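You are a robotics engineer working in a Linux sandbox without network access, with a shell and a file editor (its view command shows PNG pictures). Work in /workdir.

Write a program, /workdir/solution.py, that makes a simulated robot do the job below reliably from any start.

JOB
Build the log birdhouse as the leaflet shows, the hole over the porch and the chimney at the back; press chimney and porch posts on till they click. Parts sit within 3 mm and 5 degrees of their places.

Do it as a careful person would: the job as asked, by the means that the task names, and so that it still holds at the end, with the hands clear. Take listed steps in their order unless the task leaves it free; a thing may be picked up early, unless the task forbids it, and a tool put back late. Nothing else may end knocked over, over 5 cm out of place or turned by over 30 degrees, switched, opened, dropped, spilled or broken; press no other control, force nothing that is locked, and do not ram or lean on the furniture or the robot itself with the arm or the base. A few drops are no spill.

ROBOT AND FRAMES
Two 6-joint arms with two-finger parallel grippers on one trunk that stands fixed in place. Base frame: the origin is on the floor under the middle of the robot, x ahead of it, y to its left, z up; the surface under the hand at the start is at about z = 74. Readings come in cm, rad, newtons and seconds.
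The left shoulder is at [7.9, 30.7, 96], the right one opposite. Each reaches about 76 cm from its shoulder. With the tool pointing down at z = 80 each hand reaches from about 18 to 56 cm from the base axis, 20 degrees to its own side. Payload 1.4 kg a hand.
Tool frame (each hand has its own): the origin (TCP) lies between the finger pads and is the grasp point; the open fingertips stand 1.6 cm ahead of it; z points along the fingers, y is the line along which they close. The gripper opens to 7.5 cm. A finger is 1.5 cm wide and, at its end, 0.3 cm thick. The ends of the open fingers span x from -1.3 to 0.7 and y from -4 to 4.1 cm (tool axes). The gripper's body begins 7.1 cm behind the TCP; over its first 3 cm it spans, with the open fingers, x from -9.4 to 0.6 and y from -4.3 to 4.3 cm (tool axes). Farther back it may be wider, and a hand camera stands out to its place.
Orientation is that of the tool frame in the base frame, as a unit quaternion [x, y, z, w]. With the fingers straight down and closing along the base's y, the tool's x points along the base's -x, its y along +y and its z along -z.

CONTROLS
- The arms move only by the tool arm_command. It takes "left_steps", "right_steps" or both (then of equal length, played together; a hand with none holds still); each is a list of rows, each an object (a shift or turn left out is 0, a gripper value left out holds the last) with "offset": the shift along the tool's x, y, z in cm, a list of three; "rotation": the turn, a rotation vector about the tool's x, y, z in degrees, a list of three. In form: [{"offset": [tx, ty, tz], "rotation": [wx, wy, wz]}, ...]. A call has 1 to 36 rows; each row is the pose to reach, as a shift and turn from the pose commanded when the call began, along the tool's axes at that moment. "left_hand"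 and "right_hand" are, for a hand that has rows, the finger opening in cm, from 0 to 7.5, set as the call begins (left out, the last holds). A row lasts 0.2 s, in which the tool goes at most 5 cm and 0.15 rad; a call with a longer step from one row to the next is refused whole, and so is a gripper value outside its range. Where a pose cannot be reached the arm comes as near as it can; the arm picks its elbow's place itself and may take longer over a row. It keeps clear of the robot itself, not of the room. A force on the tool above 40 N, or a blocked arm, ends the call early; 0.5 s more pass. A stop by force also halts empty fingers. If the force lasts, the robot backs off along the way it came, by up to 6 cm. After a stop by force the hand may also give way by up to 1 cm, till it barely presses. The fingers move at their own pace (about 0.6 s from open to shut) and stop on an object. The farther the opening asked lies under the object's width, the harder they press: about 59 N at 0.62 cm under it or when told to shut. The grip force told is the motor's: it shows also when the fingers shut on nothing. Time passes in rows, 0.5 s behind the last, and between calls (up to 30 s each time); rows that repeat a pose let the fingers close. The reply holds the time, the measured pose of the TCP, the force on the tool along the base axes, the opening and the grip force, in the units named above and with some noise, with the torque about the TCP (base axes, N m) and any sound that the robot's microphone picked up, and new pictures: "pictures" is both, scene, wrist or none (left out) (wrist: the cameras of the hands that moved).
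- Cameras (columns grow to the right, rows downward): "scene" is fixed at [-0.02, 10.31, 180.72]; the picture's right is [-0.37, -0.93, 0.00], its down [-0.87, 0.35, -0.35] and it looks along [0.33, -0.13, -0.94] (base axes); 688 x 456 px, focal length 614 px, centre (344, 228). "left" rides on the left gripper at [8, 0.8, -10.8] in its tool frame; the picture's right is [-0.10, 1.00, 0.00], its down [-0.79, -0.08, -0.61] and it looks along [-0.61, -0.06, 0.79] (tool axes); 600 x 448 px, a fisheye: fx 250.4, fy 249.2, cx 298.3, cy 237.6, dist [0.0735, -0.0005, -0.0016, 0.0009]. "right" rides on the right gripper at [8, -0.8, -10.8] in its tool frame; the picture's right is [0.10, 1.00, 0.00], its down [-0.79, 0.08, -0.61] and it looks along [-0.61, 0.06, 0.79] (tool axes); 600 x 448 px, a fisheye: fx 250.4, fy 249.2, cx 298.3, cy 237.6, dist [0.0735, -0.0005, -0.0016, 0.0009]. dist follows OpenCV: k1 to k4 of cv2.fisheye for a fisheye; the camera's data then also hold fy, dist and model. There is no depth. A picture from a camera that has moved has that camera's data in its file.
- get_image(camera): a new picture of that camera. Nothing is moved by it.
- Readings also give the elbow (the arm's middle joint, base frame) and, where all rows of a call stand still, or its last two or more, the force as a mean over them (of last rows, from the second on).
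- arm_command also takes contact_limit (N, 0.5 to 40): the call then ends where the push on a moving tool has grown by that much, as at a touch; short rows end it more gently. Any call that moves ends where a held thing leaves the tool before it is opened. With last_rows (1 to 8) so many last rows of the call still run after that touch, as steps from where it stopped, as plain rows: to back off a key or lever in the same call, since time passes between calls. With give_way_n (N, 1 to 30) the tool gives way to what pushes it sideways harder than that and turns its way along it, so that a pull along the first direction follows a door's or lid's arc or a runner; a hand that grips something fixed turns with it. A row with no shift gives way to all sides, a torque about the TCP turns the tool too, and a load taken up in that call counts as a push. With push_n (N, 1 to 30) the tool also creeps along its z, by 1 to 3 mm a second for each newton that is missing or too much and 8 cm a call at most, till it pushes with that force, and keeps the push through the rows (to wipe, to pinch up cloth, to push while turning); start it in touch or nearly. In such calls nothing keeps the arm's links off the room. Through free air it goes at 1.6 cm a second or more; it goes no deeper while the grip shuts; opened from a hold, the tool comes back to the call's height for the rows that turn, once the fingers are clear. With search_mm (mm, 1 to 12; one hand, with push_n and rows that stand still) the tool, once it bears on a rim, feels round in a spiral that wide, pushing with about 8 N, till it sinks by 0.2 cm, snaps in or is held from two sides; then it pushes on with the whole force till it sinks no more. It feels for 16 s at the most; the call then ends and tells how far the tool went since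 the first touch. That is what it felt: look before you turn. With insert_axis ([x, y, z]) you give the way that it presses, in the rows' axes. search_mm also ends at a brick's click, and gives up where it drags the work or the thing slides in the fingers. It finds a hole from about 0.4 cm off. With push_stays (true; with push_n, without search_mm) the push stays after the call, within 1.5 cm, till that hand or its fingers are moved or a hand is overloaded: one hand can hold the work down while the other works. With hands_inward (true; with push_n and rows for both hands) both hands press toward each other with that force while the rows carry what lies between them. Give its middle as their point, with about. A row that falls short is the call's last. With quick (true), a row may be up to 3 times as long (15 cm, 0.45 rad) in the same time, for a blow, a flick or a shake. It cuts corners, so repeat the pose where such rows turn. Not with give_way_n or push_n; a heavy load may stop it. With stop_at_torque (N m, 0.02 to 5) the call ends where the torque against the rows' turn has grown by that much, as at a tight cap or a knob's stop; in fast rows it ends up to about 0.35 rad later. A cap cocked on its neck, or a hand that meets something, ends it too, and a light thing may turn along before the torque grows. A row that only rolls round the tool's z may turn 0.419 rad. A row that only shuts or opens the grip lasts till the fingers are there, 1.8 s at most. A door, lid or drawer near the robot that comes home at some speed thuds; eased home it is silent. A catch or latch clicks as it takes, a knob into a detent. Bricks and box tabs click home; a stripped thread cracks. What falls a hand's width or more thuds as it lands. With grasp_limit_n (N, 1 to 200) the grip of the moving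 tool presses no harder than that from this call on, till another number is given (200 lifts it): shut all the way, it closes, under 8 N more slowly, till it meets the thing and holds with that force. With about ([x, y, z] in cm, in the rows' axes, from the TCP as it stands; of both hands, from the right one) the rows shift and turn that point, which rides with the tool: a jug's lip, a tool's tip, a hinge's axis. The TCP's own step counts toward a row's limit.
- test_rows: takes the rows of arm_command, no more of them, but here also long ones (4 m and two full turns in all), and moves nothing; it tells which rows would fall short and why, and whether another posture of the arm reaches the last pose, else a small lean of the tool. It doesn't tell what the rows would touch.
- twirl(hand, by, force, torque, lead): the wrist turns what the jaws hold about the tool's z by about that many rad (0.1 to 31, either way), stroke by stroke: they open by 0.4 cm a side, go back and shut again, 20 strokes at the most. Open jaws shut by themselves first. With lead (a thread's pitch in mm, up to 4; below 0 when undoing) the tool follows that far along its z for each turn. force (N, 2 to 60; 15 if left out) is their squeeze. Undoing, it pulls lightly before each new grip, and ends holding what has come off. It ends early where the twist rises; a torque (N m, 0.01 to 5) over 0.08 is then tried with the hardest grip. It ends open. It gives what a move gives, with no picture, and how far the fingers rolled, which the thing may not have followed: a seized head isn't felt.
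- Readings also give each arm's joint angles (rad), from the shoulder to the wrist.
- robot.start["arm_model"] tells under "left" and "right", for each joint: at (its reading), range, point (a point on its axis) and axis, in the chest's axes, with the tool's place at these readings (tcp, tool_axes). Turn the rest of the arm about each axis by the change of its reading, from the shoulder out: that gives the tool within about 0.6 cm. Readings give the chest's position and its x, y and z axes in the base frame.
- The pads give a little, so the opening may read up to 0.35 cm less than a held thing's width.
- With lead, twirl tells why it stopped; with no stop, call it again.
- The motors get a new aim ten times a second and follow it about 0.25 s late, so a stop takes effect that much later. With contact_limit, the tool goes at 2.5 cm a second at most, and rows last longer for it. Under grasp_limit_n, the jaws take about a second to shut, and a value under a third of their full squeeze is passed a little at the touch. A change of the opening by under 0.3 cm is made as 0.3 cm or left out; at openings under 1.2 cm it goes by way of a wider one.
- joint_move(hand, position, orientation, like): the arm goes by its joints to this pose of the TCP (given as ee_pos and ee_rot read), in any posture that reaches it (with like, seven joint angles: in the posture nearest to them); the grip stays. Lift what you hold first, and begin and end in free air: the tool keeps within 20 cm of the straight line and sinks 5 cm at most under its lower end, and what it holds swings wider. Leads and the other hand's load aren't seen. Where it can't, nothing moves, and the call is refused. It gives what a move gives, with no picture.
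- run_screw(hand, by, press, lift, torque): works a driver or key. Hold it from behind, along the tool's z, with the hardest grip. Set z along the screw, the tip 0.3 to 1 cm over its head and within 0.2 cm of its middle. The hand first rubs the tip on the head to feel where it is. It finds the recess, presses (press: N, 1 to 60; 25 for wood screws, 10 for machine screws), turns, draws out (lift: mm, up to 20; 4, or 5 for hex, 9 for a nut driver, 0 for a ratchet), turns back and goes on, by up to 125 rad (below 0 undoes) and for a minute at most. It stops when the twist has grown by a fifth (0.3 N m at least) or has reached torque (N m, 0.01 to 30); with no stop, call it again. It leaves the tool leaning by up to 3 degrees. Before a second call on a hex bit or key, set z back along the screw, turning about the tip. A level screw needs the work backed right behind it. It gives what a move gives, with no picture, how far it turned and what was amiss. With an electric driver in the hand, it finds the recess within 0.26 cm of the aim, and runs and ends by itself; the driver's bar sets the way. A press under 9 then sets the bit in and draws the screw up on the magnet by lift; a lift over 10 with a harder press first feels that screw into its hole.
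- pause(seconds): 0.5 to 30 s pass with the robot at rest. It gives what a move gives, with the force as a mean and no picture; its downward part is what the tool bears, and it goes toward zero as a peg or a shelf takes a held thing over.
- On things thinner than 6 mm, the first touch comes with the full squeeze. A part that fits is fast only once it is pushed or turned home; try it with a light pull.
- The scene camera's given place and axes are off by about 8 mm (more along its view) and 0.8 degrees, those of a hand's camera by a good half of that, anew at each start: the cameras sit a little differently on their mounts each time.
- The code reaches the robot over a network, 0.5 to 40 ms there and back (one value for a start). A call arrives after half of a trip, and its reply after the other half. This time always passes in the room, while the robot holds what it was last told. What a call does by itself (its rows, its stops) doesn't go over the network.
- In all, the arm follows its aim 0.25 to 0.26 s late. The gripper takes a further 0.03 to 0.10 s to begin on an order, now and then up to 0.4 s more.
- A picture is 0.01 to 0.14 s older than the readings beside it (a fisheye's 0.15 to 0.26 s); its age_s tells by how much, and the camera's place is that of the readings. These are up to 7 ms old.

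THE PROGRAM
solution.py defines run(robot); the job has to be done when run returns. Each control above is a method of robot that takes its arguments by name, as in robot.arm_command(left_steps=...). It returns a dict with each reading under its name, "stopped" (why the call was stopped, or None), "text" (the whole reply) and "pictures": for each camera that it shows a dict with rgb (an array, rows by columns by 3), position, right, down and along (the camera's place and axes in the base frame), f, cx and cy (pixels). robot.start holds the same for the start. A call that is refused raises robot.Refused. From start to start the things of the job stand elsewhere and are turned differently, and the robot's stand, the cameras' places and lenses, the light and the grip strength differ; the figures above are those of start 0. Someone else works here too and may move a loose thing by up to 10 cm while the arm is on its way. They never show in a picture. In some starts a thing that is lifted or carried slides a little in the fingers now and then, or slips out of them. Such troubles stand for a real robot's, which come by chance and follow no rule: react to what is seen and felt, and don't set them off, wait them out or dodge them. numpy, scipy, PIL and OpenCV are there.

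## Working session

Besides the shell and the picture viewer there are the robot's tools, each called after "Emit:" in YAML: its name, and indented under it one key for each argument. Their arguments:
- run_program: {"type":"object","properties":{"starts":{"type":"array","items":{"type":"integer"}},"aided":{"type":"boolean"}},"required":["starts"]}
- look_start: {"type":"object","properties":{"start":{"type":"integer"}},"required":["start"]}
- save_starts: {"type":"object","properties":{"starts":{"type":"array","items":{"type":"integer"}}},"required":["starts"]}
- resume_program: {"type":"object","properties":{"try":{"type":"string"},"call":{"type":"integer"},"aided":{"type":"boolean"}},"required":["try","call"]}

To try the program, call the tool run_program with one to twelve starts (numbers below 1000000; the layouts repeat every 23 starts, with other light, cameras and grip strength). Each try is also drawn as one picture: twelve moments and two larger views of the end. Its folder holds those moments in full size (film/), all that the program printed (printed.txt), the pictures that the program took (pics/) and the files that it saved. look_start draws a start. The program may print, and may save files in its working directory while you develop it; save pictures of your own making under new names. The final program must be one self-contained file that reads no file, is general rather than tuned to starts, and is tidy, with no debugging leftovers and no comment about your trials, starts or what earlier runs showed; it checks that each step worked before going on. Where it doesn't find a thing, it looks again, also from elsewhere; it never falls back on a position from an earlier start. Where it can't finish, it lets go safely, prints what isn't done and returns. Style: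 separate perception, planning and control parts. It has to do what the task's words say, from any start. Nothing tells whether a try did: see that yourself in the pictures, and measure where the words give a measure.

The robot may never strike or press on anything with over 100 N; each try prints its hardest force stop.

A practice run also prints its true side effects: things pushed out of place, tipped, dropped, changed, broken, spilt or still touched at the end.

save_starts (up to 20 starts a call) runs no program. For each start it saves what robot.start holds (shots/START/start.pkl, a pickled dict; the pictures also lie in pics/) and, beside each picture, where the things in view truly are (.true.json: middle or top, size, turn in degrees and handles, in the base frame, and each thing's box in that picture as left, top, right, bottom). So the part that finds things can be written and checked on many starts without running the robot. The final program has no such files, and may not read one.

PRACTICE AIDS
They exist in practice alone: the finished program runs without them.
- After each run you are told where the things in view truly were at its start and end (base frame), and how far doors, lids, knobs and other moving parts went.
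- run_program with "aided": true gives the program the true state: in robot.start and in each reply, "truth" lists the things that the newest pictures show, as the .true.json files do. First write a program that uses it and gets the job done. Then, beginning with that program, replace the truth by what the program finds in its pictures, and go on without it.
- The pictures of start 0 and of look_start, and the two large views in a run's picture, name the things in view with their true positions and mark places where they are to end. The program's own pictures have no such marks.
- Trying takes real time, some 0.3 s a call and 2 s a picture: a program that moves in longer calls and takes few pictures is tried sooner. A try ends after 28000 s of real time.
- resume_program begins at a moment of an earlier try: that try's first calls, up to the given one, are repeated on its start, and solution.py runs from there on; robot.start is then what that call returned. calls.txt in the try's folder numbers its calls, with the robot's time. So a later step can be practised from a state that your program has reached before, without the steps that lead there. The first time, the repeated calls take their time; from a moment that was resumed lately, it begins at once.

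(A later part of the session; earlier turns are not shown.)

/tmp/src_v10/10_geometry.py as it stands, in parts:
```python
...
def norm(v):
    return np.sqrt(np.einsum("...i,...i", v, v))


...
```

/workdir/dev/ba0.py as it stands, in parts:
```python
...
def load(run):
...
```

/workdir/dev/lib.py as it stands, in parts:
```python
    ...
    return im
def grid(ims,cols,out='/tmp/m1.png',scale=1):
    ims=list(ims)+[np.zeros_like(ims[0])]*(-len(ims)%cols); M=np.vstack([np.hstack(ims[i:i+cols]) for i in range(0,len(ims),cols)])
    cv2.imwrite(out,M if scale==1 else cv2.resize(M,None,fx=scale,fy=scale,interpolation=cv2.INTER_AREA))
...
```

Emit:
run_program:
  starts: [88,89,90,91,92,93]
  aided: false

```text
start 88: the program ran to its end; ended at 1112 s after 753 calls; force stops 0; side effects: none; picture: runs/047_start88/film.png
truly, at the start (base frame, cm): birdhouse floor middle [53.5, -3.0, 79.4], turned 12.0 degrees; long plain log middle [29.0, 9.8, 75.0], turned -66.0 degrees; long plain log middle [45.6, 11.7, 75.0], turned 0.0 degrees; short plain log middle [29.2, -6.9, 75.0], turned -61.0 degrees; short plain log middle [35.2, -17.3, 75.0], turned -1.0 degrees; long plain log middle [32.3, 21.5, 75.0], turned -2.0 degrees; long plain log middle [56.4, 20.3, 75.0], turned 11.0 degrees; short green log middle [37.0, -21.8, 75.0], turned -6.0 degrees; short green log middle [36.2, -37.5, 75.0], turned 7.0 degrees; long green log middle [35.3, 26.0, 75.0], turned 0.0 degrees; long green log middle [57.3, 30.7, 75.0], turned -2.0 degrees; short plain log middle [30.4, -27.7, 75.0], turned 0.0 degrees; short plain log middle [31.0, -31.3, 75.0], turned -1.0 degrees; long plain log middle [34.5, 30.5, 75.0], turned 0.0 degrees; long plain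 log middle [52.5, 25.5, 75.0], turned 0.0 degrees; gable with a hole middle [37.4, 34.4, 77.7], turned 3.0 degrees
truly, at the end (base frame, cm): birdhouse floor middle [46.8, -4.3, 79.4], turned -47.0 degrees; long plain log middle [45.5, -5.6, 78.6], turned -46.0 degrees; long plain log middle [45.5, -5.6, 76.6], turned -47.0 degrees; short plain log middle [52.3, -6.7, 81.6], turned -136.0 degrees; short plain log middle [52.3, -6.7, 77.6], turned 44.0 degrees; long plain log middle [51.6, 0.2, 82.6], turned -47.0 degrees; long plain log middle [51.5, 0.2, 78.6], turned -47.0 degrees; short green log middle [52.3, -6.6, 79.6], turned 44.0 degrees; short green log middle [44.8, 1.3, 79.6], turned 44.0 degrees; long green log middle [45.5, -5.6, 80.6], turned -46.0 degrees; long green log middle [51.6, 0.2, 80.6], turned -47.0 degrees; short plain log middle [44.8, 1.3, 81.6], turned 43.0 degrees; short plain log middle [44.8, 1.3, 77.6], turned 44.0 degrees; long plain log middle [45.5, -5.5, 82.6], turned -47.0 degrees; long plain log middle [51.6, 0.2, 76.6], turned -47.0 degrees; gable with a hole middle [45.6, -5.6, 87.2], turned -46.0 degrees
The birdhouse is built.

start 89: the program ran to its end; ended at 1186 s after 803 calls; force stops 0; side effects: none; picture: runs/047_start89/film.png
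truly, at the start (base frame, cm): birdhouse floor middle [48.8, -3.9, 79.4], turned -89.0 degrees; long plain log middle [38.3, 8.8, 75.0], turned 7.0 degrees; long plain log middle [63.4, -1.0, 75.0], turned -83.0 degrees; short plain log middle [37.2, -17.3, 75.0], turned -2.0 degrees; short plain log middle [39.4, -22.6, 75.0], turned -3.0 degrees; long plain log middle [40.0, 15.6, 75.0], turned 3.0 degrees; long plain log middle [57.6, 13.9, 75.0], turned -2.0 degrees; short green log middle [38.0, -26.5, 75.0], turned 0.0 degrees; short green log middle [41.5, -41.2, 75.0], turned 2.0 degrees; long green log middle [38.1, 21.4, 75.0], turned -4.0 degrees; long green log middle [63.6, 27.9, 75.0], turned -5.0 degrees; short plain log middle [37.3, -31.1, 75.0], turned 5.0 degrees; short plain log middle [39.2, -35.7, 75.0], turned 1.0 degrees; long plain log middle [40.6, 26.5, 75.0], turned 0.0 degrees; long plain log middle [55.2, 20.4, 75.0], turned 2.0 degrees; gable with a hole middle [43.2, 32.6, 77.7], turned -7.0 degrees
truly, at the end (base frame, cm): birdhouse floor middle [44.1, 0.3, 79.4], turned -66.0 degrees; long plain log middle [50.2, 3.0, 76.6], turned -66.0 degrees; long plain log middle [42.5, -0.5, 82.6], turned -66.0 degrees; short plain log middle [44.1, 6.4, 81.6], turned 24.0 degrees; short plain log middle [44.1, 6.3, 77.6], turned 24.0 degrees; long plain log middle [42.5, -0.4, 78.6], turned -66.0 degrees; short green log middle [48.5, -3.7, 79.6], turned 24.0 degrees; short green log middle [44.1, 6.3, 79.6], turned 24.0 degrees; long green log middle [42.5, -0.4, 80.6], turned -66.0 degrees; short plain log middle [48.6, -3.7, 81.6], turned 24.0 degrees; short plain log middle [48.6, -3.7, 77.6], turned 24.0 degrees; long plain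 log middle [42.5, -0.5, 76.6], turned -66.0 degrees; long plain log middle [50.2, 3.0, 78.6], turned -66.0 degrees; gable with a hole middle [42.5, -0.3, 87.2], turned -67.0 degrees; plain gable middle [50.2, 3.0, 87.2], turned -66.0 degrees; birdhouse roof middle [46.4, 1.3, 88.7], turned -67.0 degrees
Setback: a long plain log is not where it was.
The birdhouse is built.

start 90: the program ran to its end; ended at 1568 s after 1068 calls; force stops 0; side effects: none; picture: runs/047_start90/film.png
truly, at the start (base frame, cm): birdhouse floor middle [55.2, -2.8, 79.4], turned -101.0 degrees; long plain log middle [38.4, 10.8, 75.0], turned 0.0 degrees; long plain log middle [58.9, 10.5, 75.0], turned -180.0 degrees; short plain log middle [38.6, -8.8, 75.0], turned -103.0 degrees; short plain log middle [44.5, -18.0, 75.0], turned -1.0 degrees; long plain log middle [37.5, 15.1, 75.0], turned -6.0 degrees; long plain log middle [59.1, 14.7, 75.0], turned 4.0 degrees; short green log middle [47.2, -24.3, 75.0], turned 1.0 degrees; short green log middle [35.4, -44.4, 75.0], turned 26.0 degrees; long green log middle [36.8, 20.9, 75.0], turned -9.0 degrees; long green log middle [57.0, 24.7, 75.0], turned -4.0 degrees; short plain log middle [39.0, -31.0, 75.0], turned -14.0 degrees; short plain log middle [37.0, -36.9, 75.0], turned 3.0 degrees; long plain log middle [35.0, 27.4, 75.0], turned 177.0 degrees; long plain log middle [57.8, 19.4, 75.0], turned 2.0 degrees; gable with a hole middle [36.6, 31.7, 77.7], turned -2.0 degrees
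truly, at the end (base frame, cm): birdhouse floor middle [44.9, -7.5, 79.4], turned -66.0 degrees; long plain log middle [50.9, -4.7, 78.6], turned -66.0 degrees; long plain log middle [43.3, -8.2, 82.6], turned -65.0 degrees; short plain log middle [44.8, -1.5, 81.6], turned -156.0 degrees; short plain log middle [49.4, -11.5, 77.6], turned 24.0 degrees; long plain log middle [43.3, -8.2, 76.6], turned -65.0 degrees; long plain log middle [43.3, -8.2, 78.6], turned -66.0 degrees; short green log middle [49.3, -11.4, 79.6], turned 25.0 degrees; short green log middle [44.9, -1.5, 79.6], turned 24.0 degrees; long green log middle [43.3, -8.2, 80.6], turned -66.0 degrees; long green log middle [50.9, -4.7, 80.6], turned -66.0 degrees; short plain log middle [44.8, -1.5, 77.6], turned 24.0 degrees; short plain log middle [49.4, -11.5, 81.6], turned 24.0 degrees; long plain log middle [50.9, -4.8, 82.6], turned 115.0 degrees; long plain log middle [50.9, -4.7, 76.6], turned -66.0 degrees; gable with a hole middle [43.2, -8.2, 87.2], turned -66.0 degrees
Setback: a roof is not where it was.
Setback: a long plain log is not where it was.
Setback: there is no way to bring a long plain log to its place.
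Setback: a long plain log is not where it was.
The birdhouse is built.

start 91: the program ran to its end; ended at 1154 s after 741 calls; force stops 0; side effects: none; picture: runs/047_start91/film.png
truly, at the start (base frame, cm): birdhouse floor middle [48.9, -6.6, 79.4], turned -88.0 degrees; long plain log middle [39.3, 5.8, 75.0], turned 1.0 degrees; long plain log middle [62.8, -8.6, 75.0], turned 94.0 degrees; short plain log middle [36.8, -21.1, 75.0], turned -165.0 degrees; short plain log middle [35.8, -27.0, 75.0], turned 5.0 degrees; long plain log middle [38.0, 10.7, 75.0], turned -3.0 degrees; long plain log middle [61.4, 9.6, 75.0], turned -4.0 degrees; short green log middle [39.7, -31.8, 75.0], turned 7.0 degrees; short green log middle [42.9, -46.8, 75.0], turned -4.0 degrees; long green log middle [37.7, 15.6, 75.0], turned 4.0 degrees; long green log middle [57.5, 20.5, 75.0], turned 0.0 degrees; short plain log middle [37.4, -36.7, 75.0], turned -2.0 degrees; short plain log middle [41.6, -40.9, 75.0], turned -2.0 degrees; long plain log middle [39.1, 22.0, 75.0], turned 0.0 degrees; long plain log middle [61.4, 15.1, 75.0], turned -10.0 degrees; gable with a hole middle [43.2, 27.0, 77.7], turned 7.0 degrees
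truly, at the end (base frame, cm): birdhouse floor middle [45.4, -5.5, 79.4], turned -77.0 degrees; long plain log middle [51.8, -4.1, 76.6], turned 103.0 degrees; long plain log middle [43.7, -6.0, 82.6], turned 104.0 degrees; short plain log middle [46.5, 0.4, 77.6], turned -166.0 degrees; short plain log middle [46.6, 0.4, 81.6], turned 14.0 degrees; long plain log middle [43.6, -6.0, 76.6], turned -77.0 degrees; short green log middle [49.0, -10.3, 79.6], turned 13.0 degrees; short green log middle [46.5, 0.4, 79.6], turned 13.0 degrees; long green log middle [43.7, -6.0, 80.6], turned -77.0 degrees; short plain log middle [49.0, -10.3, 81.6], turned 12.0 degrees; short plain log middle [49.0, -10.3, 77.6], turned 13.0 degrees; long plain log middle [43.7, -5.9, 78.6], turned -77.0 degrees; long plain log middle [51.9, -4.1, 78.6], turned -77.0 degrees; gable with a hole middle [43.7, -6.0, 87.2], turned -76.0 degrees; birdhouse roof middle [47.8, -5.0, 88.7], turned -76.0 degrees; porch post middle [38.9, -12.1, 78.0], turned 135.0 degrees
The birdhouse is built.

start 92: the program ran to its end; ended at 1104 s after 732 calls; force stops 0; side effects: none; picture: runs/047_start92/film.png
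truly, at the start (base frame, cm): birdhouse floor middle [41.3, -11.7, 79.4], turned -179.0 degrees; long plain log middle [27.5, 1.8, 75.0], turned 7.0 degrees; long plain log middle [46.9, 6.0, 75.0], turned -5.0 degrees; short plain log middle [24.7, -11.3, 75.0], turned -136.0 degrees; short plain log middle [31.8, -26.4, 75.0], turned -9.0 degrees; long plain log middle [28.5, 8.9, 75.0], turned 5.0 degrees; long plain log middle [47.1, 10.5, 75.0], turned -1.0 degrees; short green log middle [27.2, -32.1, 75.0], turned 7.0 degrees; short green log middle [33.6, -45.7, 75.0], turned -5.0 degrees; long green log middle [29.4, 14.7, 75.0], turned 6.0 degrees; long green log middle [47.0, 20.0, 75.0], turned -6.0 degrees; short plain log middle [30.2, -37.2, 75.0], turned 0.0 degrees; short plain log middle [29.7, -40.7, 75.0], turned 1.0 degrees; long plain log middle [28.0, 20.5, 75.0], turned -3.0 degrees; long plain log middle [47.5, 14.7, 75.0], turned -1.0 degrees; gable with a hole middle [26.7, 25.4, 77.7], turned 7.0 degrees
truly, at the end (base frame, cm): birdhouse floor middle [40.4, -10.6, 79.4], turned 134.0 degrees; long plain log middle [41.7, -9.4, 78.6], turned -46.0 degrees; long plain log middle [35.6, -15.2, 78.6], turned -47.0 degrees; short plain log middle [42.4, -16.3, 81.6], turned -136.0 degrees; short plain log middle [34.9, -8.3, 77.6], turned 44.0 degrees; long plain log middle [35.7, -15.2, 82.6], turned -47.0 degrees; long plain log middle [41.6, -9.4, 76.6], turned -47.0 degrees; short green log middle [34.9, -8.2, 79.6], turned 44.0 degrees; short green log middle [42.4, -16.2, 79.6], turned 44.0 degrees; long green log middle [41.7, -9.4, 80.6], turned -46.0 degrees; long green log middle [35.6, -15.2, 80.6], turned -46.0 degrees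; short plain log middle [42.5, -16.3, 77.6], turned 43.0 degrees; short plain log middle [34.9, -8.3, 81.6], turned 44.0 degrees; long plain log middle [41.7, -9.4, 82.6], turned -46.0 degrees; long plain log middle [35.6, -15.2, 76.6], turned -47.0 degrees; gable with a hole middle [41.6, -9.4, 87.2], turned -46.0 degrees
Setback: the left arm stopped: out of reach.
Setback: a roof is not where it was.
The birdhouse is built.

start 93: the program ran to its end; ended at 1117 s after 745 calls; force stops 0; side effects: none; picture: runs/047_start93/film.png
truly, at the start (base frame, cm): birdhouse floor middle [52.0, -2.3, 79.4], turned -96.0 degrees; long plain log middle [35.5, 0.8, 75.0], turned -108.0 degrees; long plain log middle [56.8, 11.8, 75.0], turned 0.0 degrees; short plain log middle [37.8, -16.3, 75.0], turned -10.0 degrees; short plain log middle [38.0, -21.5, 75.0], turned 0.0 degrees; long plain log middle [36.7, 11.1, 75.0], turned 1.0 degrees; long plain log middle [57.5, 15.5, 75.0], turned 0.0 degrees; short green log middle [38.5, -26.7, 75.0], turned -11.0 degrees; short green log middle [52.8, -37.9, 75.0], turned 2.0 degrees; long green log middle [38.2, 16.6, 75.0], turned 12.0 degrees; long green log middle [59.7, 29.3, 75.0], turned -8.0 degrees; short plain log middle [36.3, -32.2, 75.0], turned 7.0 degrees; short plain log middle [37.4, -39.5, 75.0], turned 28.0 degrees; long plain log middle [38.4, 23.7, 75.0], turned -6.0 degrees; long plain log middle [57.1, 22.8, 75.0], turned 1.0 degrees; gable with a hole middle [41.7, 31.2, 77.7], turned -4.0 degrees
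truly, at the end (base frame, cm): birdhouse floor middle [45.2, -1.6, 79.4], turned -74.0 degrees; long plain log middle [43.4, -2.1, 76.6], turned -75.0 degrees; short plain log middle [49.0, -6.2, 81.6], turned 16.0 degrees; short plain log middle [48.9, -6.2, 77.6], turned 16.0 degrees; long plain log middle [43.5, -2.1, 82.6], turned -75.0 degrees; long plain log middle [51.6, 0.2, 78.6], turned -74.0 degrees; short green log middle [46.0, 4.3, 79.6], turned 15.0 degrees; short green log middle [49.0, -6.2, 79.6], turned 15.0 degrees; long green log middle [43.5, -2.1, 80.6], turned -75.0 degrees; short plain log middle [46.0, 4.4, 77.6], turned 16.0 degrees; short plain log middle [46.0, 4.3, 81.6], turned 15.0 degrees; long plain log middle [43.5, -2.1, 78.6], turned -75.0 degrees; long plain log middle [51.5, 0.1, 76.6], turned -75.0 degrees; gable with a hole middle [43.4, -2.1, 87.2], turned -74.0 degrees; birdhouse roof middle [47.5, -1.0, 88.7], turned -74.0 degrees; porch post middle [39.0, -8.5, 78.0], turned -131.0 degrees
Setback: a short plain log is not where it was.
The birdhouse is built.
```

```bash
cd /workdir && ls runs/047_start88 runs/047_start88/film && ls runs/047_start88/pics | tail -12 && cat dev/mont.py && cat runs/047_start88/printed.txt && tail -20 runs/047_start88/calls.txt | cut -c1-200
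```

```text
runs/047_start88:
calls.txt
film
film.png
pics
printed.txt
solution.py

runs/047_start88/film:
00_0s.png
01_43s.png
02_71s.png
03_146s.png
04_217s.png
05_274s.png
06_378s.png
07_469s.png
08_653s.png
09_898s.png
10_997s.png
11_1112s.png
784_left.json
784_left.png
787_left.json
787_left.png
790_left.json
790_left.png
793_left.json
793_left.png
797_left.json
797_left.png
802_left.json
802_left.png
import sys, cv2, numpy as np
def mont(files,out,cols=2,scale=1.0):
    ims=[cv2.imread(f) for f in files]
    h=max(i.shape[0] for i in ims); w=max(i.shape[1] for i in ims)
    rows=(len(ims)+cols-1)//cols
    M=np.zeros((rows*h,cols*w,3),np.uint8)
    for k,i in enumerate(ims):
        i=i.copy(); cv2.putText(i,files[k].replace('pics/','')[-30:],(3,14),0,0.5,(0,0,255),1)
        M[k//cols*h:k//cols*h+i.shape[0],k%cols*w:k%cols*w+i.shape[1]]=i
    if scale!=1: M=cv2.resize(M,None,fx=scale,fy=scale,interpolation=cv2.INTER_AREA if scale<1 else cv2.INTER_CUBIC)
    cv2.imwrite(out,M)
if __name__=='__main__':
    mont(sys.argv[4:],sys.argv[1],int(sys.argv[2]),float(sys.argv[3]))
The birdhouse is built.
734 1083.6 s arm_command
735 1084.5 s arm_command
736 1084.5 s get_image
737 1086.4 s arm_command
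738 1087.3 s arm_command
739 1087.3 s get_image
740 1089.1 s arm_command
741 1091.2 s arm_command
742 1091.2 s get_image
743 1093.0 s arm_command
744 1093.0 s test_rows
745 1097.5 s arm_command
746 1097.5 s get_image
747 1098.5 s test_rows
748 1103.0 s arm_command
749 1104.1 s arm_command
750 1105.6 s arm_command
751 1105.6 s get_image
752 1106.2 s test_rows
753 1112.2 s arm_command
```

View /workdir/runs/047_start88/film.png

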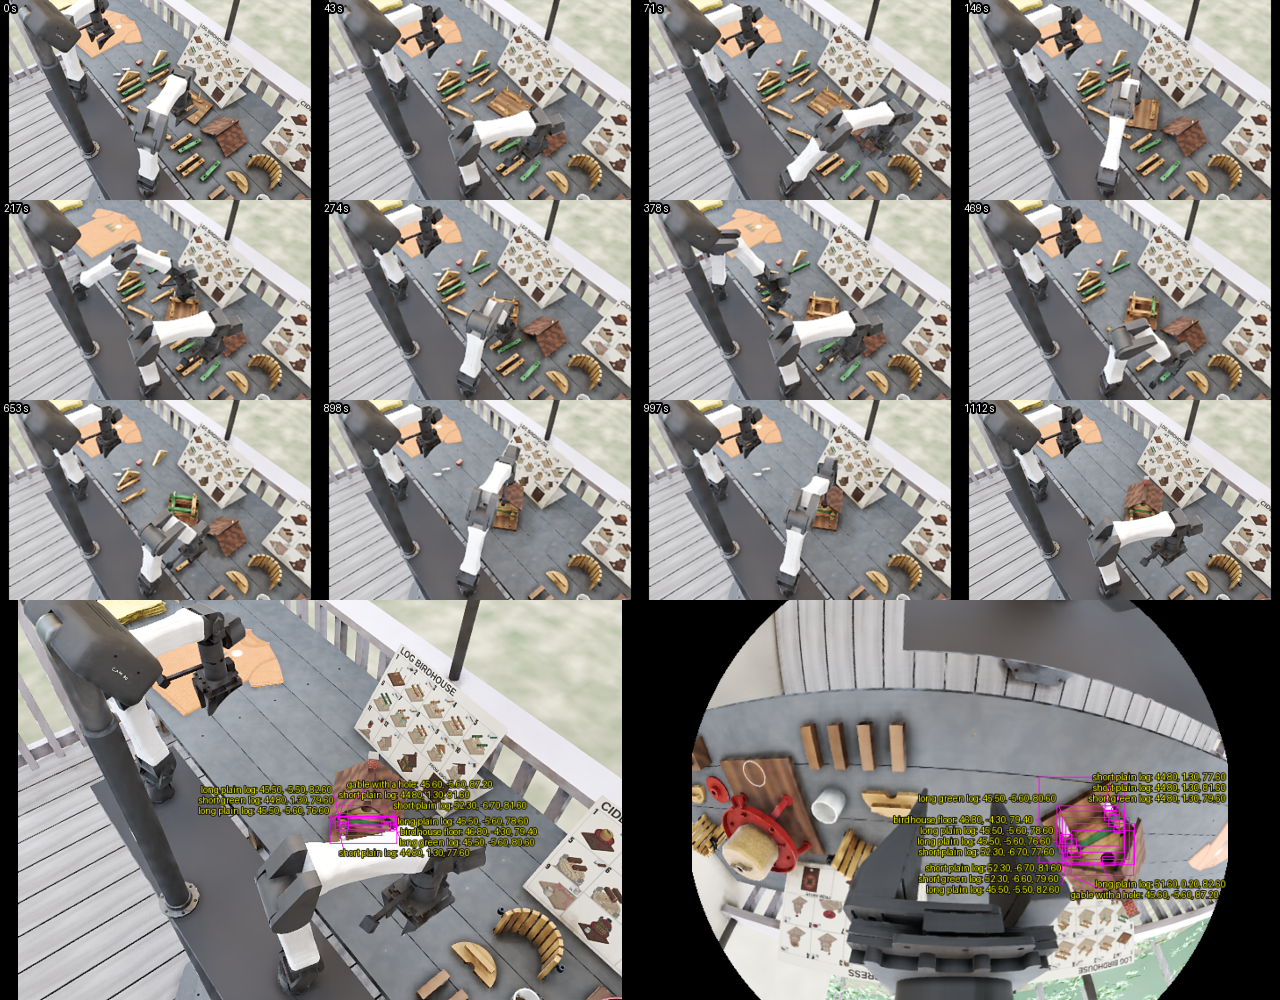

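```bash
cd /workdir && cat ends.py; cat runs/047_start88/pics/802_left.json; ls runs/047_start88/pics | grep png | tail -22 | tr '\n' ' '; echo; cat dev/hooks.py; sed -n 1,199p src/30_robot.py | grep -n "class \|def "
```

```text
{"position": [24.76, -0.62, 80.0], "right": [0.3403, 0.932, 0.1247], "down": [-0.145, -0.079, 0.9863], "along": [0.9291, -0.3537, 0.1083], "f": 250.4, "cx": 298.3, "cy": 237.6, "fy": 249.2, "dist": [0.0735, -0.0005, -0.0016, 0.0009], "model": "fisheye", "age_s": 0.161}695_left.png 704_left.png 709_left.png 714_right.png 717_right.png 725_right.png 728_right.png 732_right.png 739_right.png 744_left.png 753_left.png 756_left.png 761_left.png 765_left.png 771_left.png 775_left.png 784_left.png 787_left.png 790_left.png 793_left.png 797_left.png 802_left.png 


# ---------------- development hooks (not part of the final program) ----------------
import pickle, time, traceback, os, sys
np.set_printoptions(precision=2, suppress=True, linewidth=200)
_LOG = open('log.txt', 'w'); _S = dict(calls=0, t=0.0, views=0, truth={})
def _log(*a): print(f"[{_S['calls']} {_S['t']:.0f}s]", *a, file=_LOG, flush=True)
_SHARED = {k.name: k for k in PARTS + [FLOOR]}; _SHARED.update({k.name + '.shape': k.shape for k in PARTS + [FLOOR]}); _SHARED.update({f'seat{i}': s for i, s in enumerate(SEATS)})
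class _P(pickle.Pickler):
    def persistent_id(self, o):
        if isinstance(o, _Robot): return 'robot'
        if isinstance(o, (Kind, Shape, Seat)): return next((n for n, v in _SHARED.items() if v is o), None)
class _U(pickle.Unpickler):
    def find_class(self, m, n): return globals()[n] if n in globals() and not m.startswith('numpy') else super().find_class(m, n)
    def persistent_load(self, n): return _S.get('robot') if n == 'robot' else _SHARED[n]
def _dump(o, name):
    import types; m = sys.modules.setdefault(__name__, types.ModuleType(__name__)); m.__dict__.update({k: v for k, v in globals().items() if isinstance(v, type)})
    with open(name, 'wb') as f: _P(f).dump(o)
class _Robot:
    def __init__(self, r): self.r, self.start, self.Refused = r, r.start, r.Refused
    def __getattr__(self, name):
        def call(**k):
            _S['calls'] += 1
            out = getattr(self.r, name)(**k); _S['t'] = out.get('t', _S['t'])
            if name == 'get_image' and out.get('truth'): _S['truth'] = out['truth']; pickle.dump(out['truth'], open(f"t{_S['calls']:04d}.pkl", 'wb'))
            if name == 'arm_command':
                side = 'left' if 'left_steps' in k else 'right'
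                extra = [l for l in out['text'].split('\n') if not l.startswith(('left_', 'right_', 'left joints', 'right joints', 't:', 'chest', 'time'))]
                if _S.get('pressing'): _log('     F', out[side + '_ft_force'], read_pose(out, side)[:3, 3])
                opts = {a: b for a, b in k.items() if not a.endswith('_steps')}
                if out['stopped'] or opts or extra: _log('   cmd', side, len(k[side + '_steps']), opts, 'w', out[side + '_width'], 'F', out[side + '_ft_force'], out['stopped'] or '', ' | '.join(extra)[:400])
            if name == 'test_rows' and 'fall short' in out['text']: _log('   TEST', out['text'][:500].replace('\n', ' '), len(list(k.values())[0]))
            return out
        return call
def _wrap(cls, name, before=None, after=None):
    f = getattr(cls, name)
    def g(self, *a, **k):
        if before: before(self, *a, **k)
        r = f(self, *a, **k)
        if after: after(self, r, *a, **k)
        return r
    setattr(cls, name, g)
def _wrapf(name, after):
    f = globals()[name]
    def g(*a, **k):
        t = time.process_time(); r = f(*a, **k); after(r, time.process_time() - t, *a, **k); return r
    globals()[name] = g
def _tw(A, B): return np.r_[B[:3, 3] - A[:3, 3], Rotation.from_matrix(B[:3, :3] @ A[:3, :3].T).as_rotvec() / DEG]
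def _look(arm, v):
    _S['views'] += 1; b = _S.get('b'); s = {k: x for k, x in v.__dict__.items() if k not in ('_tones', '_colours', 'rgb', 'open')}
    _dump(dict(view=s, held=arm.held, house=b.house, loose=b.loose), f"v{_S['calls']:04d}.pkl"); _log('   look', arm.side, v.tool[:3, 3])
_wrap(Arm, 'look', after=_look)
def _moved(arm, r, tool, *a, **k):
    if not _S.get('in'): _log('     glide miss', _tw(tool, arm.tool), 'F', arm.reply[arm.side + '_ft_force'])
_wrap(Arm, 'glide', after=_moved)
def _s0(arm, *a): _S['in'] = _S['calls']
def _s1(arm, r, tool, *a): n = _S['calls'] - _S.pop('in'); _log('     settle', n, _tw(tool, arm.tool))
_wrap(Arm, 'settle', _s0, _s1)
_wrapf('sight_part', lambda f, t, v, th, o: sys._getframe(2).f_code.co_name in ('see_loose', 'set_down', 'has_gone') and _log(f'   part {th.kind.name} sup {f.support:.2f}/{f.count}', _tw(th.pose, f.pose), f'{t:.1f}s'))
_bm = BrickMatch.__init__
def _brick(self, views, th, o):
    _bm(self, views, th, o)
    if sys._getframe(1).f_code.co_name == 'see_loose': _log(f'   part chimney joint {len(views)} sup {self.support:.2f}', _tw(th.pose, self.pose))
BrickMatch.__init__ = _brick
_wrapf('sight_held', lambda f, t, v, h: _log(f'   held sup {f.support:.2f}/{f.count}', to_twist(inverse(v.tool) @ f.pose @ inverse(h.pose)) * np.r_[1, 1, 1, [1 / DEG] * 3], f'{t:.1f}s'))
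_wrapf('sight_house', lambda f, t, v, h, *a: _log(f'   house sup {f.support:.2f}/{f.count}', _tw(h[0].pose, f.pose), f'{t:.1f}s')) if 'sight_house' in globals() else 0
_wrapf('find_parts', lambda r, t, v, w, k, *g: _log('  find', ['PROPPED' for x in r[0] if x.propped] or '', len(v), 'views', {k.name: n for k, n in w.items()} if len(w) < 4 else len(w), 'found', len(r[0]), 'doubt', [(x.kind.name, x.middle[:2].round().tolist(), round(float(x.support), 2)) for x in r[1][:3]], f'{t:.1f}s'))
_wrapf('choose_site', lambda r, t, m, room, h, s, *a: _log('  site', h[0].pose[:2, 3], round(heading(h[0].pose) / DEG), '->', r and (r[0][:2, 3], round(heading(r[0]) / DEG), [x.kind.name for x in r[1]]), f'{t:.1f}s'))
def _hold(h): return f"{h.model.side} {h.thing.middle[:2].round(1)} up {h.thing.pose[2, 2]:.1f} pitch {np.degrees(np.arcsin(-h.tool[2, 0])):.0f} w{h.width:.1f}/{h.opening:.1f} c{h.cost:.1f}"
_wrap(Builder, 'pick', lambda b, t, h: _log(' pick', t.kind.name, _hold(h)))
_wrap(Builder, 'set_down', lambda b, a, h: _log(' set_down', _hold(h)))
_wrap(Builder, 'insert', lambda b, a, s, h: _log(' insert', SEATS.index(s), _hold(h)))
_wrap(Builder, 'look_at', lambda b, p, *a, **k: _log(' look_at', p, a))
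_wrap(Builder, 'slide_floor', lambda b, s: _log(' slide'))
def _misfit(r, t, *a):
    fr = sys._getframe(2)
    if fr.f_code.co_name == 'inspect_seat':
        s, f, b = (fr.f_locals[k] for k in ('seat', 'fit', 'self')); _log(f'   SEAT {SEATS.index(s)} sup {f.support:.2f}/{f.count}', np.array([]), _tw(s.on(b.floor.pose).pose, f.pose))
    _log('   misfit', np.array(r))
_wrapf('misfit', _misfit)
_wrap(Arm, 'press_down', lambda a, p, f: _log('   press', f, a.tool[:3, 3]), lambda a, r, p, f: _log('   pressed', a.clicked, a.tool[:3, 3]))
_wrap(Arm, 'sway_down', after=lambda a, r, t, *x: _log('     sway', x, _tw(t, a.tool), 'F', a.reply[a.side + '_ft_force']))
_wrap(Builder, 'line_up', lambda b, a, s, p, t, n: n and _log('   probe', n))
def _ckpt(b):
    _log('STEP', 20 - len(b.todo)); b.ground and _dump((b, _S['calls']), f"ck{_S['calls']:04d}.pkl")
_wrap(Builder, 'step', _ckpt)
_init = Trouble.__init__
def _trouble(self, *a): Exception.__init__(self, *a); _log('TROUBLE', type(self).__name__, *a)
Trouble.__init__ = _trouble
_binit = Builder.__init__
def _builder(self, robot):
    if RESUME:
        b, _S['calls'] = _U(open(RESUME, 'rb')).load(); self.__dict__.update(b.__dict__); _fresh(self)
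    else: _binit(self, robot)
    _S['b'] = self
Builder.__init__ = _builder
Thing.propped = False
def _fresh(b):
    if not hasattr(b.ground, 'stray_area'): b.ground.stray_area = (b.ground.inside > -14) & (b.ground.foreign > 0.6)
    for a in b.arms.values(): a.__dict__.setdefault('clicked', False)
    for k, v in dict(confirmed=[], vain_searches=0, surveys=0, tries=Counter(), too_high=[], house_seen=False, stuck=[], postponed=False, ghosts=[], survey_due=False).items(): b.__dict__.setdefault(k, v)
DROP, DROP_KINDS = 0.0, PARTS
_wrap(Builder, 'pick', after=lambda b, r, t, h: _S.update(fresh=True))
_play = Arm.play
def _dropping(arm, commands, opening=None):
    rng = _S.setdefault('rng', np.random.default_rng(int(abs(arm.robot.start['left_ee_pos'][0] * 100)) + _S['calls']))
    if arm.held and len(commands) > 10 and _S.pop('fresh', False) and arm.held.kind in DROP_KINDS and rng.random() < DROP:
        k = int(rng.integers(4, 8)); _play(arm, commands[:k - 1]); _play(arm, commands[k - 1:k + 1], arm.opening + 1.0); _play(arm, commands[k:k + 1] * 2, 0)
        arm.relax(); raise Trouble(f'PRACTICE DROP of {arm.held.kind.name} at {arm.tool[:3, 3]}')
    return _play(arm, commands, opening)
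Arm.play = _dropping
_wrap(Builder, 'recover', lambda b, t: isinstance(t, Trouble) or (_log('TROUBLE BUG', ''.join(traceback.format_exception(t))), print('BUG')))
_run = run
def run(robot):
    _S['robot'] = _Robot(robot)
    try: _run(_S['robot'])
    except Exception:
        _log(traceback.format_exc()); print(traceback.format_exc()[-300:])
    b = _S['b']; _log('END todo', len(b.todo)); print('todo', len(b.todo), 'calls', _S['calls'], 'cpu', round(time.process_time()))
10:def aim(place, yaw=0.0, pitch=0.0, lean=0.0):
15:def read_pose(reply, side):
19:class ArmModel:
34:    def __init__(self, start, side):
51:    def solve(self, tools):
67:    def chain(self, angles):
80:    def link_balls(self, tools):
88:    def _deflection(self, angles, errors):
98:    def _stand(self, errors):
102:    def true_pose(self, read, errors=None):
107:    def angles_for(self, tools):
114:    def pressing(self, angles, point, direction, forces):
120:    def mount_error(self, errors=None):
123:    def mount(self):
127:def camera_pose(picture):
139:def finger_section(z):
141:    def along(outline, column):
146:def on_fingers(points, opening):
152:def hand_pieces(opening):
162:def finger_edges(opening):
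171:def finger_balls():
192:def hand_balls(opening, camera):cat: ends.py: No such file or directory
```

```bash
cd /workdir && grep -n "^class \|^def \|    def " src/40_perception.py && sed -n '/^class View/,/^class /p' src/40_perception.py | head -90; cat lib.py | head -60
```

```text
5:def ramp(value, low, high):
9:def sample(image, pixels, how=cv2.INTER_LINEAR):
14:class View:
19:    def __init__(self, model, reply, picture):
31:    def camera_for(self, errors):
34:    def place(self):
39:    def pixels_of(self, local):
46:    def project(self, points):
49:    def _open_pixels(self):
59:    def shows(self, points):
65:    def tones_at(self, pixels):
69:    def colours_at(self, pixels):
73:    def colours_of(self, points):
77:    def _tones(self):
83:    def _colours(self):
107:    def hidden(self, points, things, own=None):
117:class Edges:
120:    def __init__(self, view, points, tangents, clarity=1.0):
124:    def of(cls, view, body, others):
141:    def search(self, relative, reach):
157:    def _slopes(self, pixels, along, offsets):
162:    def misses(self, relative):
165:    def jacobian(self, relative):
172:    def equations(self, relative, tolerance):
178:    def agreement(self, relative):
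183:class Outline(Edges):
186:    def _slopes(self, pixels, along, offsets):
189:        def solid(distances):
197:class Mortar(Edges):
201:    def of(cls, view, body, others):
209:    def _slopes(self, pixels, along, offsets):
210:        def paleness(across):
228:class Fit:
236:    def __init__(self, views, body, others=(), spread=ON_TABLE, reaches=MEDIUM, frame=None, restarts=0,
248:    def _improve(self, best, restarts, enough):
263:    def _merit(self, result):
268:    def _descend(self, start, reaches):
282:    def relative(self, edges):
285:    def _equations(self, edges, tolerance, shaky):
294:class RedPatch:
299:    def __init__(self, view, chimney, others):
307:    def _covered(self, where):
314:    def match(self, where):
324:class BrickMatch:
331:    def __init__(self, views, chimney, others):
340:        def merit(result):
350:    def _match(self, start):
356:def best_views(views, thing, others, count):
370:def seen_near(views, thing, others):
374:def colour_share(views, thing, others=()):
385:class Map:
390:    def __init__(self, views, others=(), low=(12, -64), high=(80, 60), heights=HEIGHTS):
398:    def _mask(view, others):
405:    def _layer(self, views, masks, z):
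414:    def candidates(self, kind, rest, area=True):
427:    def under(self, thing, margin):
433:    def erase(self, thing):
436:    def _match(self, kind, where, grid):
450:class Ground:
455:    def __init__(self, views, things):
471:    def _distances(mask):
474:    def _cells(self, points):
477:    def field(self, things):
485:    def lookup(self, field, points):
488:    def from_foreign(self, points):
492:def rest_of(thing):
498:def level(thing):
505:def overlap(a, b):
512:def touching(thing, others, margin):
517:def find_parts(views, wanted, known, ground=None):
526:    def missing(kind):
529:    def is_free(thing):
561:def likely_places(ground, doubtful, wanted, known):
572:def settle_details(views, thing, wanted, others):
590:def peg_evidence(views, roof, others):
602:def entrance_evidence(views, gable, others):
615:def fit_part(views, thing, others, spread, reaches=COARSE[1:]):
624:def support_for(views, thing, others):
631:def other_length(views, log, others):
641:def confirm_chimney(views, guesses, others):
648:def confirm_post(views, guesses, others):
659:def confirm(views, guesses, others):
676:def confirm_fallen(views, thing, where, others):
686:def confirm_propped(views, guesses, others):
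698:def rate(views, thing, others, support):
708:def register(view, things):
722:def has_gone(view, thing, others):
738:def turned_about_middle(thing, angle):
743:def end_on(eye, thing):
748:def complements(eye, other, chimney):
754:def sight_part(view, thing, others):
759:    def fit(guess):
781:def sight_held(view, held):
796:def sight_house(view, house, others):
800:def among_neighbours(view, thing, house, loose):
811:def sight_closely(view, thing, others):
817:def misfit(thing, goal):
826:def lock_on_floor(view, near, turns):
828:    def fit(start):
836:    def starts():
846:def refind_house(view, house, others):
861:def measure_mount(model, views):
866:    def descend(error):
884:class Calibration:
887:    def __init__(self, models, mount_information):
895:    def run(self, views):
906:    def start_on_floor(self, views):
922:    def _lock_on(self, views, hints):
945:    def add(self, thing, edges, relative, tolerance=0.8):
948:    def refine(self, views, things, reaches):
962:    def solve(self, rounds):
978:    def _equations(self, views, things, index, size):
981:        def add(keys, jacobian, matrix, vector):
class View:
    """A fisheye picture of a wrist camera, with the pose of the camera and its hand."""

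    TONE_STEPS, COLOUR_STEPS = np.float32(64), np.float32(255)      # its images are kept as small whole numbers

    def __init__(self, model, reply, picture):
        self.model, self.opening = model, reply[model.side + "_width"]
        self.read = read_pose(reply, model.side)
        self.given_mount = inverse(self.read) @ camera_pose(picture)
        self.focal = np.array([picture["f"], picture["fy"]])
        self.centre = np.array([picture["cx"], picture["cy"]]) - 0.5
        self.distortion = np.r_[np.array(picture["dist"])[::-1], 1]
        self.rgb = picture["rgb"]
        self.wobble = np.zeros(6)
        self.place()
        self.open = self._open_pixels()

    def camera_for(self, errors):
        return self.model.true_pose(self.read, errors) @ self.given_mount @ self.model.mount_error(errors)

    def place(self):
        self.camera = self.camera_for(self.model.errors) @ from_twist(self.wobble)
        self.tool = self.camera @ inverse(self.given_mount @ self.model.mount_error())
        self.eye = self.camera[:3, 3]

    def pixels_of(self, local):
        """Pixel positions of points in the camera's frame."""
        across = np.hypot(local[..., X], local[..., Y]) + 1e-9
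        angle = np.arctan2(across, local[..., Z])
        scale = angle * np.polyval(self.distortion, angle * angle) / across
        return local[..., :2] * scale[..., None] * self.focal + self.centre

    def project(self, points):
        return self.pixels_of((points - self.eye) @ self.camera[:3, :3])

    def _open_pixels(self):
        """Mask of the pixels inside the lens that the hand does not cover."""
        mask = np.zeros(self.rgb.shape[:2], np.uint8)
        cv2.circle(mask, tuple(int(c) for c in self.centre), 296, 1, -1)
        for piece in hand_pieces(self.opening):
            points = (piece[:, None] + piece[None]).reshape(-1, 3) / 2
            outline = cv2.convexHull(self.project(apply(self.tool, points)).round().astype(np.int32))
            cv2.fillConvexPoly(mask, outline, 0)
        return cv2.erode(mask, np.ones((7, 7)), borderValue=0)

    def shows(self, points):
        """Which points fall on open pixels."""
        if not len(points):
            return np.zeros(0, bool)
        return sample(self.open, self.project(points)[None], cv2.INTER_NEAREST)[0] > 0

    def tones_at(self, pixels):
        """Brightness, red against blue, and green against both, at a 2-D array of pixel positions."""
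        return sample(self._tones, pixels, cv2.INTER_CUBIC) / self.TONE_STEPS

    def colours_at(self, pixels):
        """How warm, green, bright, brick red and unlike the table the picture is there, each from 0 to 1."""
        return sample(self._colours, pixels) / self.COLOUR_STEPS

    def colours_of(self, points):
        return self.colours_at(self.project(points)[None])[0] if len(points) else np.zeros((0, SOLID + 1))

    def _tones(self):
        red, green, blue = np.moveaxis(self.rgb.astype(np.float32), 2, 0)
        tones = np.dstack([(red + green + blue) / 3, red - blue, 1.5 * green - 0.75 * (red + blue)])
        return (cv2.GaussianBlur(tones, (0, 0), 0.6) * self.TONE_STEPS).round().astype(np.int16)

    def _colours(self):
        smooth = cv2.GaussianBlur(self.rgb.astype(np.float32), (0, 0), 0.8)
        red, green, blue = np.moveaxis(np.log(smooth + 15) - 0.6 * np.log(268 - smooth), 2, 0)
        tint = np.dstack([red - blue, green - (red + blue) / 2, (red + green + blue) / 3])
        spots = np.array(list(itertools.product(np.arange(30, 62), np.arange(-45, 46), [TABLE])))
        spots = self.project(spots[self.shows(spots)])
        spots = spots[np.unique(spots // 8, axis=0, return_index=True)[1]]
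        seen = sample(tint, spots[None])[0] if len(spots) > 50 else tint[self.open > 0]
        table = np.median(seen[seen[:, 0] <= np.median(seen[:, 0])], axis=0)
        tint[..., 2] -= table[2]
        tint[..., :2] -= table[:2] * np.exp(0.5 * np.minimum(tint[..., 2:], 0))
        bare = (cv2.inRange(np.abs(tint), (0, 0, 0), (0.22, 0.08, 0.5)) & self.open).astype(np.float32)
        local = cv2.resize(np.dstack([tint * bare[..., None], bare]), None, fx=0.25, fy=0.25,
                           interpolation=cv2.INTER_AREA)
        local = cv2.resize(cv2.GaussianBlur(local, (0, 0), 6), self.open.shape[::-1])
        warmth, greenness, light = np.moveaxis(tint - local[..., :3] / (local[..., 3:] + 0.02), 2, 0)
        green = ramp(greenness - 0.3 * np.maximum(warmth, 0), 0.12, 0.24) * (1 - ramp(light, 0.9, 1.3))
        warm, bright = ramp(warmth, 0.18, 0.34), ramp(light, 0.2, 0.45)
        solid = np.maximum.reduce([warm, green, bright])
        red = ramp(-greenness - 0.15 * warmth, 0.04, 0.11) * ramp(warmth, 0.1, 0.25)
        red = cv2.morphologyEx(red, cv2.MORPH_CLOSE, cv2.getStructuringElement(cv2.MORPH_ELLIPSE, (7, 7)))cat: lib.py: No such file or directory
```

```bash
cd /workdir && cat > dev/finals.py <<'EOF'
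# usage: finals.py RUN x y yaw [RUN x y yaw ...]: crops of chimney and posts from the last close wrist pictures
import sys, glob, json, cv2, numpy as np
a=sys.argv[1:]; rows=[]
def proj(c,p):
    d=np.array(p)-c['position']; l=np.array([d@np.array(c[k]) for k in('right','down','along')])
    r=np.hypot(l[0],l[1]); t=np.arctan2(r,l[2]); k=c['dist']; td=t*(1+k[0]*t**2+k[1]*t**4+k[2]*t**6+k[3]*t**8)
    return np.array([c['cx']+c['f']*td*l[0]/r, c['cy']+c['fy']*td*l[1]/r]), np.linalg.norm(d)
for i in range(0,len(a),4):
    run=a[i]; x,y,w=map(float,a[i+1:i+4]); w=np.radians(w); R=np.array([[np.cos(w),-np.sin(w)],[np.sin(w),np.cos(w)]])
    fs=sorted(glob.glob(f'/workdir/runs/{run}/pics/*_*t.json'),key=lambda f:int(f.split('/')[-1].split('_')[0]))
    tiles=[]
    for name,p in (('chimney',(0,6.28,74+9.18+9.74+1.2)),('post+',(5.04,-7.78,77.0)),('post-',(-5.04,-7.78,77.0))):
        P=np.r_[R@p[:2]+(x,y),p[2]]
        for f in fs[::-1]:
            c=json.load(open(f)); px,d=proj(c,P)
            if d<19 and abs(px[0]-300)<60 and 120<px[1]<330:
                im=cv2.imread(f[:-4]+'png'); u,v=int(px[0]),int(px[1])
                t=cv2.resize(im[v-62:v+62,u-62:u+62],(248,248),interpolation=cv2.INTER_CUBIC)
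                cv2.putText(t,f"{run[-3:]} {name} {f.split('/')[-1][:-5]}",(2,12),0,0.42,(0,255,255),1); tiles.append(t); break
        else: tiles.append(np.zeros((248,248,3),np.uint8))
    rows.append(np.hstack(tiles))
if len(rows)%2: rows.append(rows[0]*0)
cv2.imwrite('/tmp/m1.png',np.vstack([np.hstack(rows[i:i+2]) for i in range(0,len(rows),2)]))
EOF
./py dev/finals.py 047_start88 46.8 -4.3 -47 047_start89 44.1 0.3 -66 047_start90 44.9 -7.5 -66 047_start91 45.4 -5.5 -77 047_start92 40.4 -10.6 134 047_start93 45.2 -1.6 -74
```

```text
python3.13: can't open file '/workdir/dev/dev/finals.py': [Errno 2] No such file or directory
```

View /tmp/m1.png

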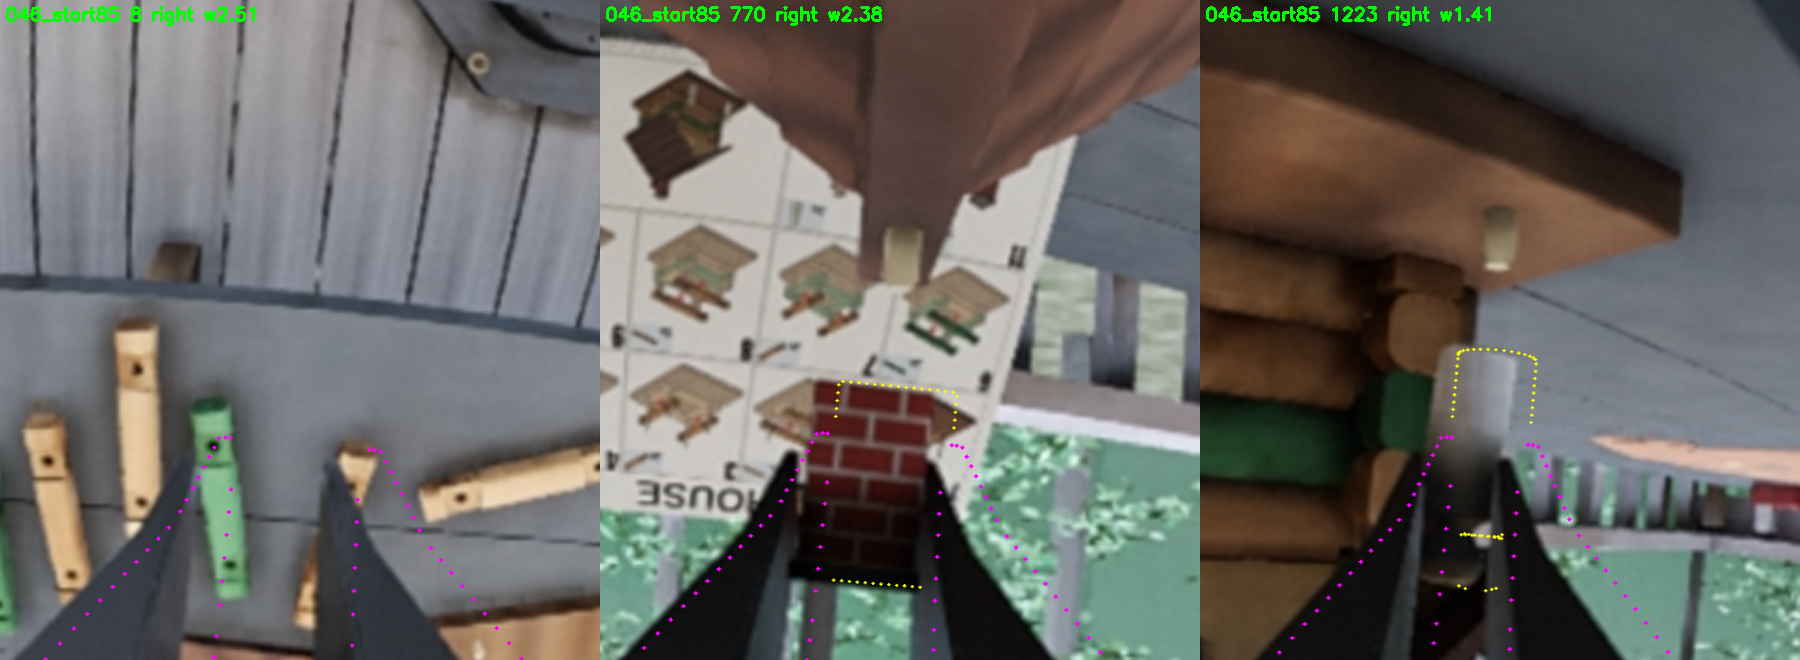

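```bash
cd /workdir && ./py finals.py 047_start88 46.8 -4.3 -47 047_start89 44.1 0.3 -66 047_start90 44.9 -7.5 -66 047_start91 45.4 -5.5 -77 047_start92 40.4 -10.6 134 047_start93 45.2 -1.6 -74 && ls -la /tmp/m1.png
```

```text
-rw-r--r-- 1 agent agent 1440445 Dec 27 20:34 /tmp/m1.png
```

View /tmp/m1.png

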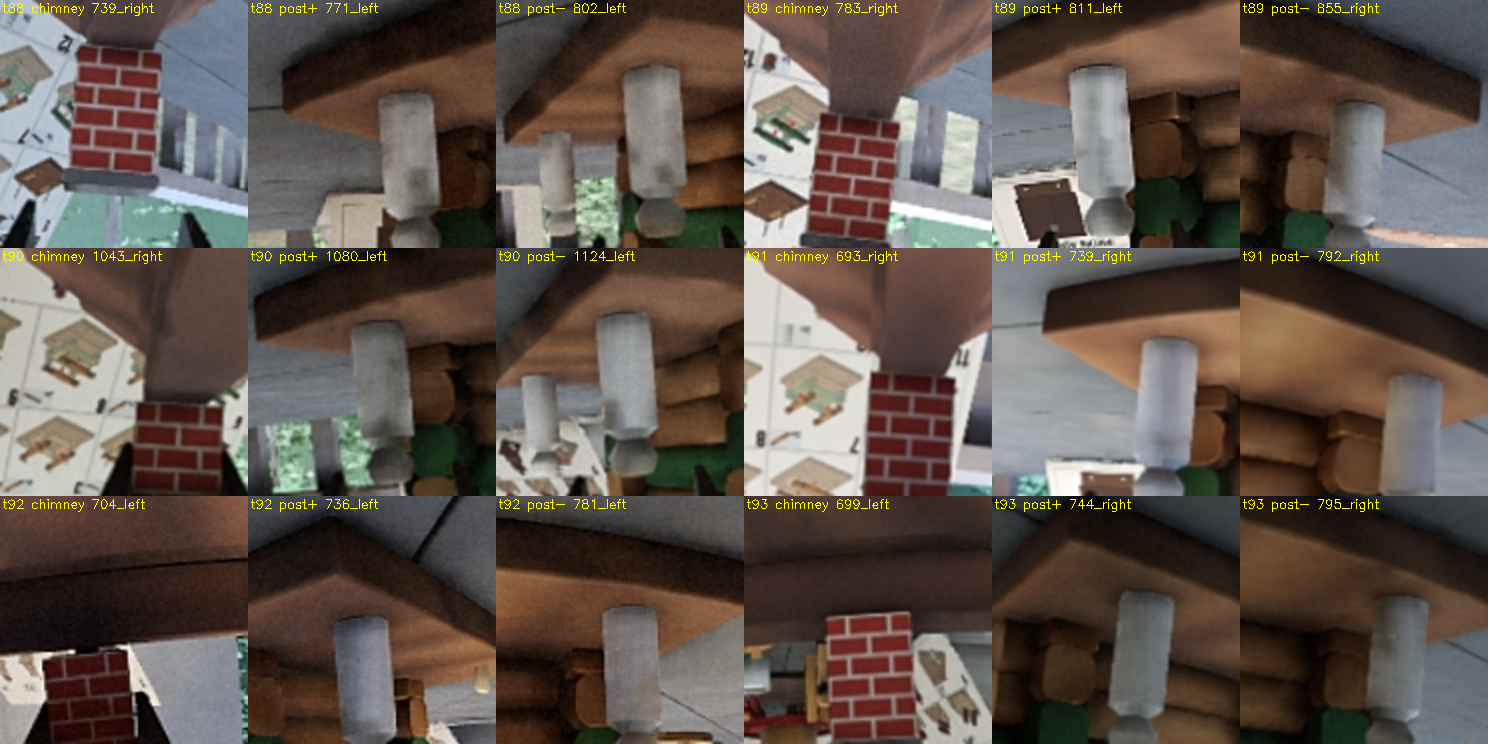

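```bash
cd /workdir && ls runs/047_start92/pics | grep png | awk -F_ '$1>=690 && $1<=730' | tr '\n' ' '; echo; ls runs/047_start90/pics | grep png | awk -F_ '$1>=1035 && $1<=1065' | tr '\n' ' '
sed -i 's/abs(px\[0\]-300)<60 and 120<px\[1\]<330/abs(px[0]-300)<75 and 75<px[1]<330/; s/d<19/d<20/' dev/finals.py && ./py finals.py 047_start90 44.9 -7.5 -66 047_start92 40.4 -10.6 134
```

```text
692_left.png 695_left.png 700_left.png 704_left.png 709_left.png 712_left.png 721_left.png 724_left.png 727_left.png 
1039_right.png 1043_right.png 1048_right.png 1053_left.png 1063_left.png 
```

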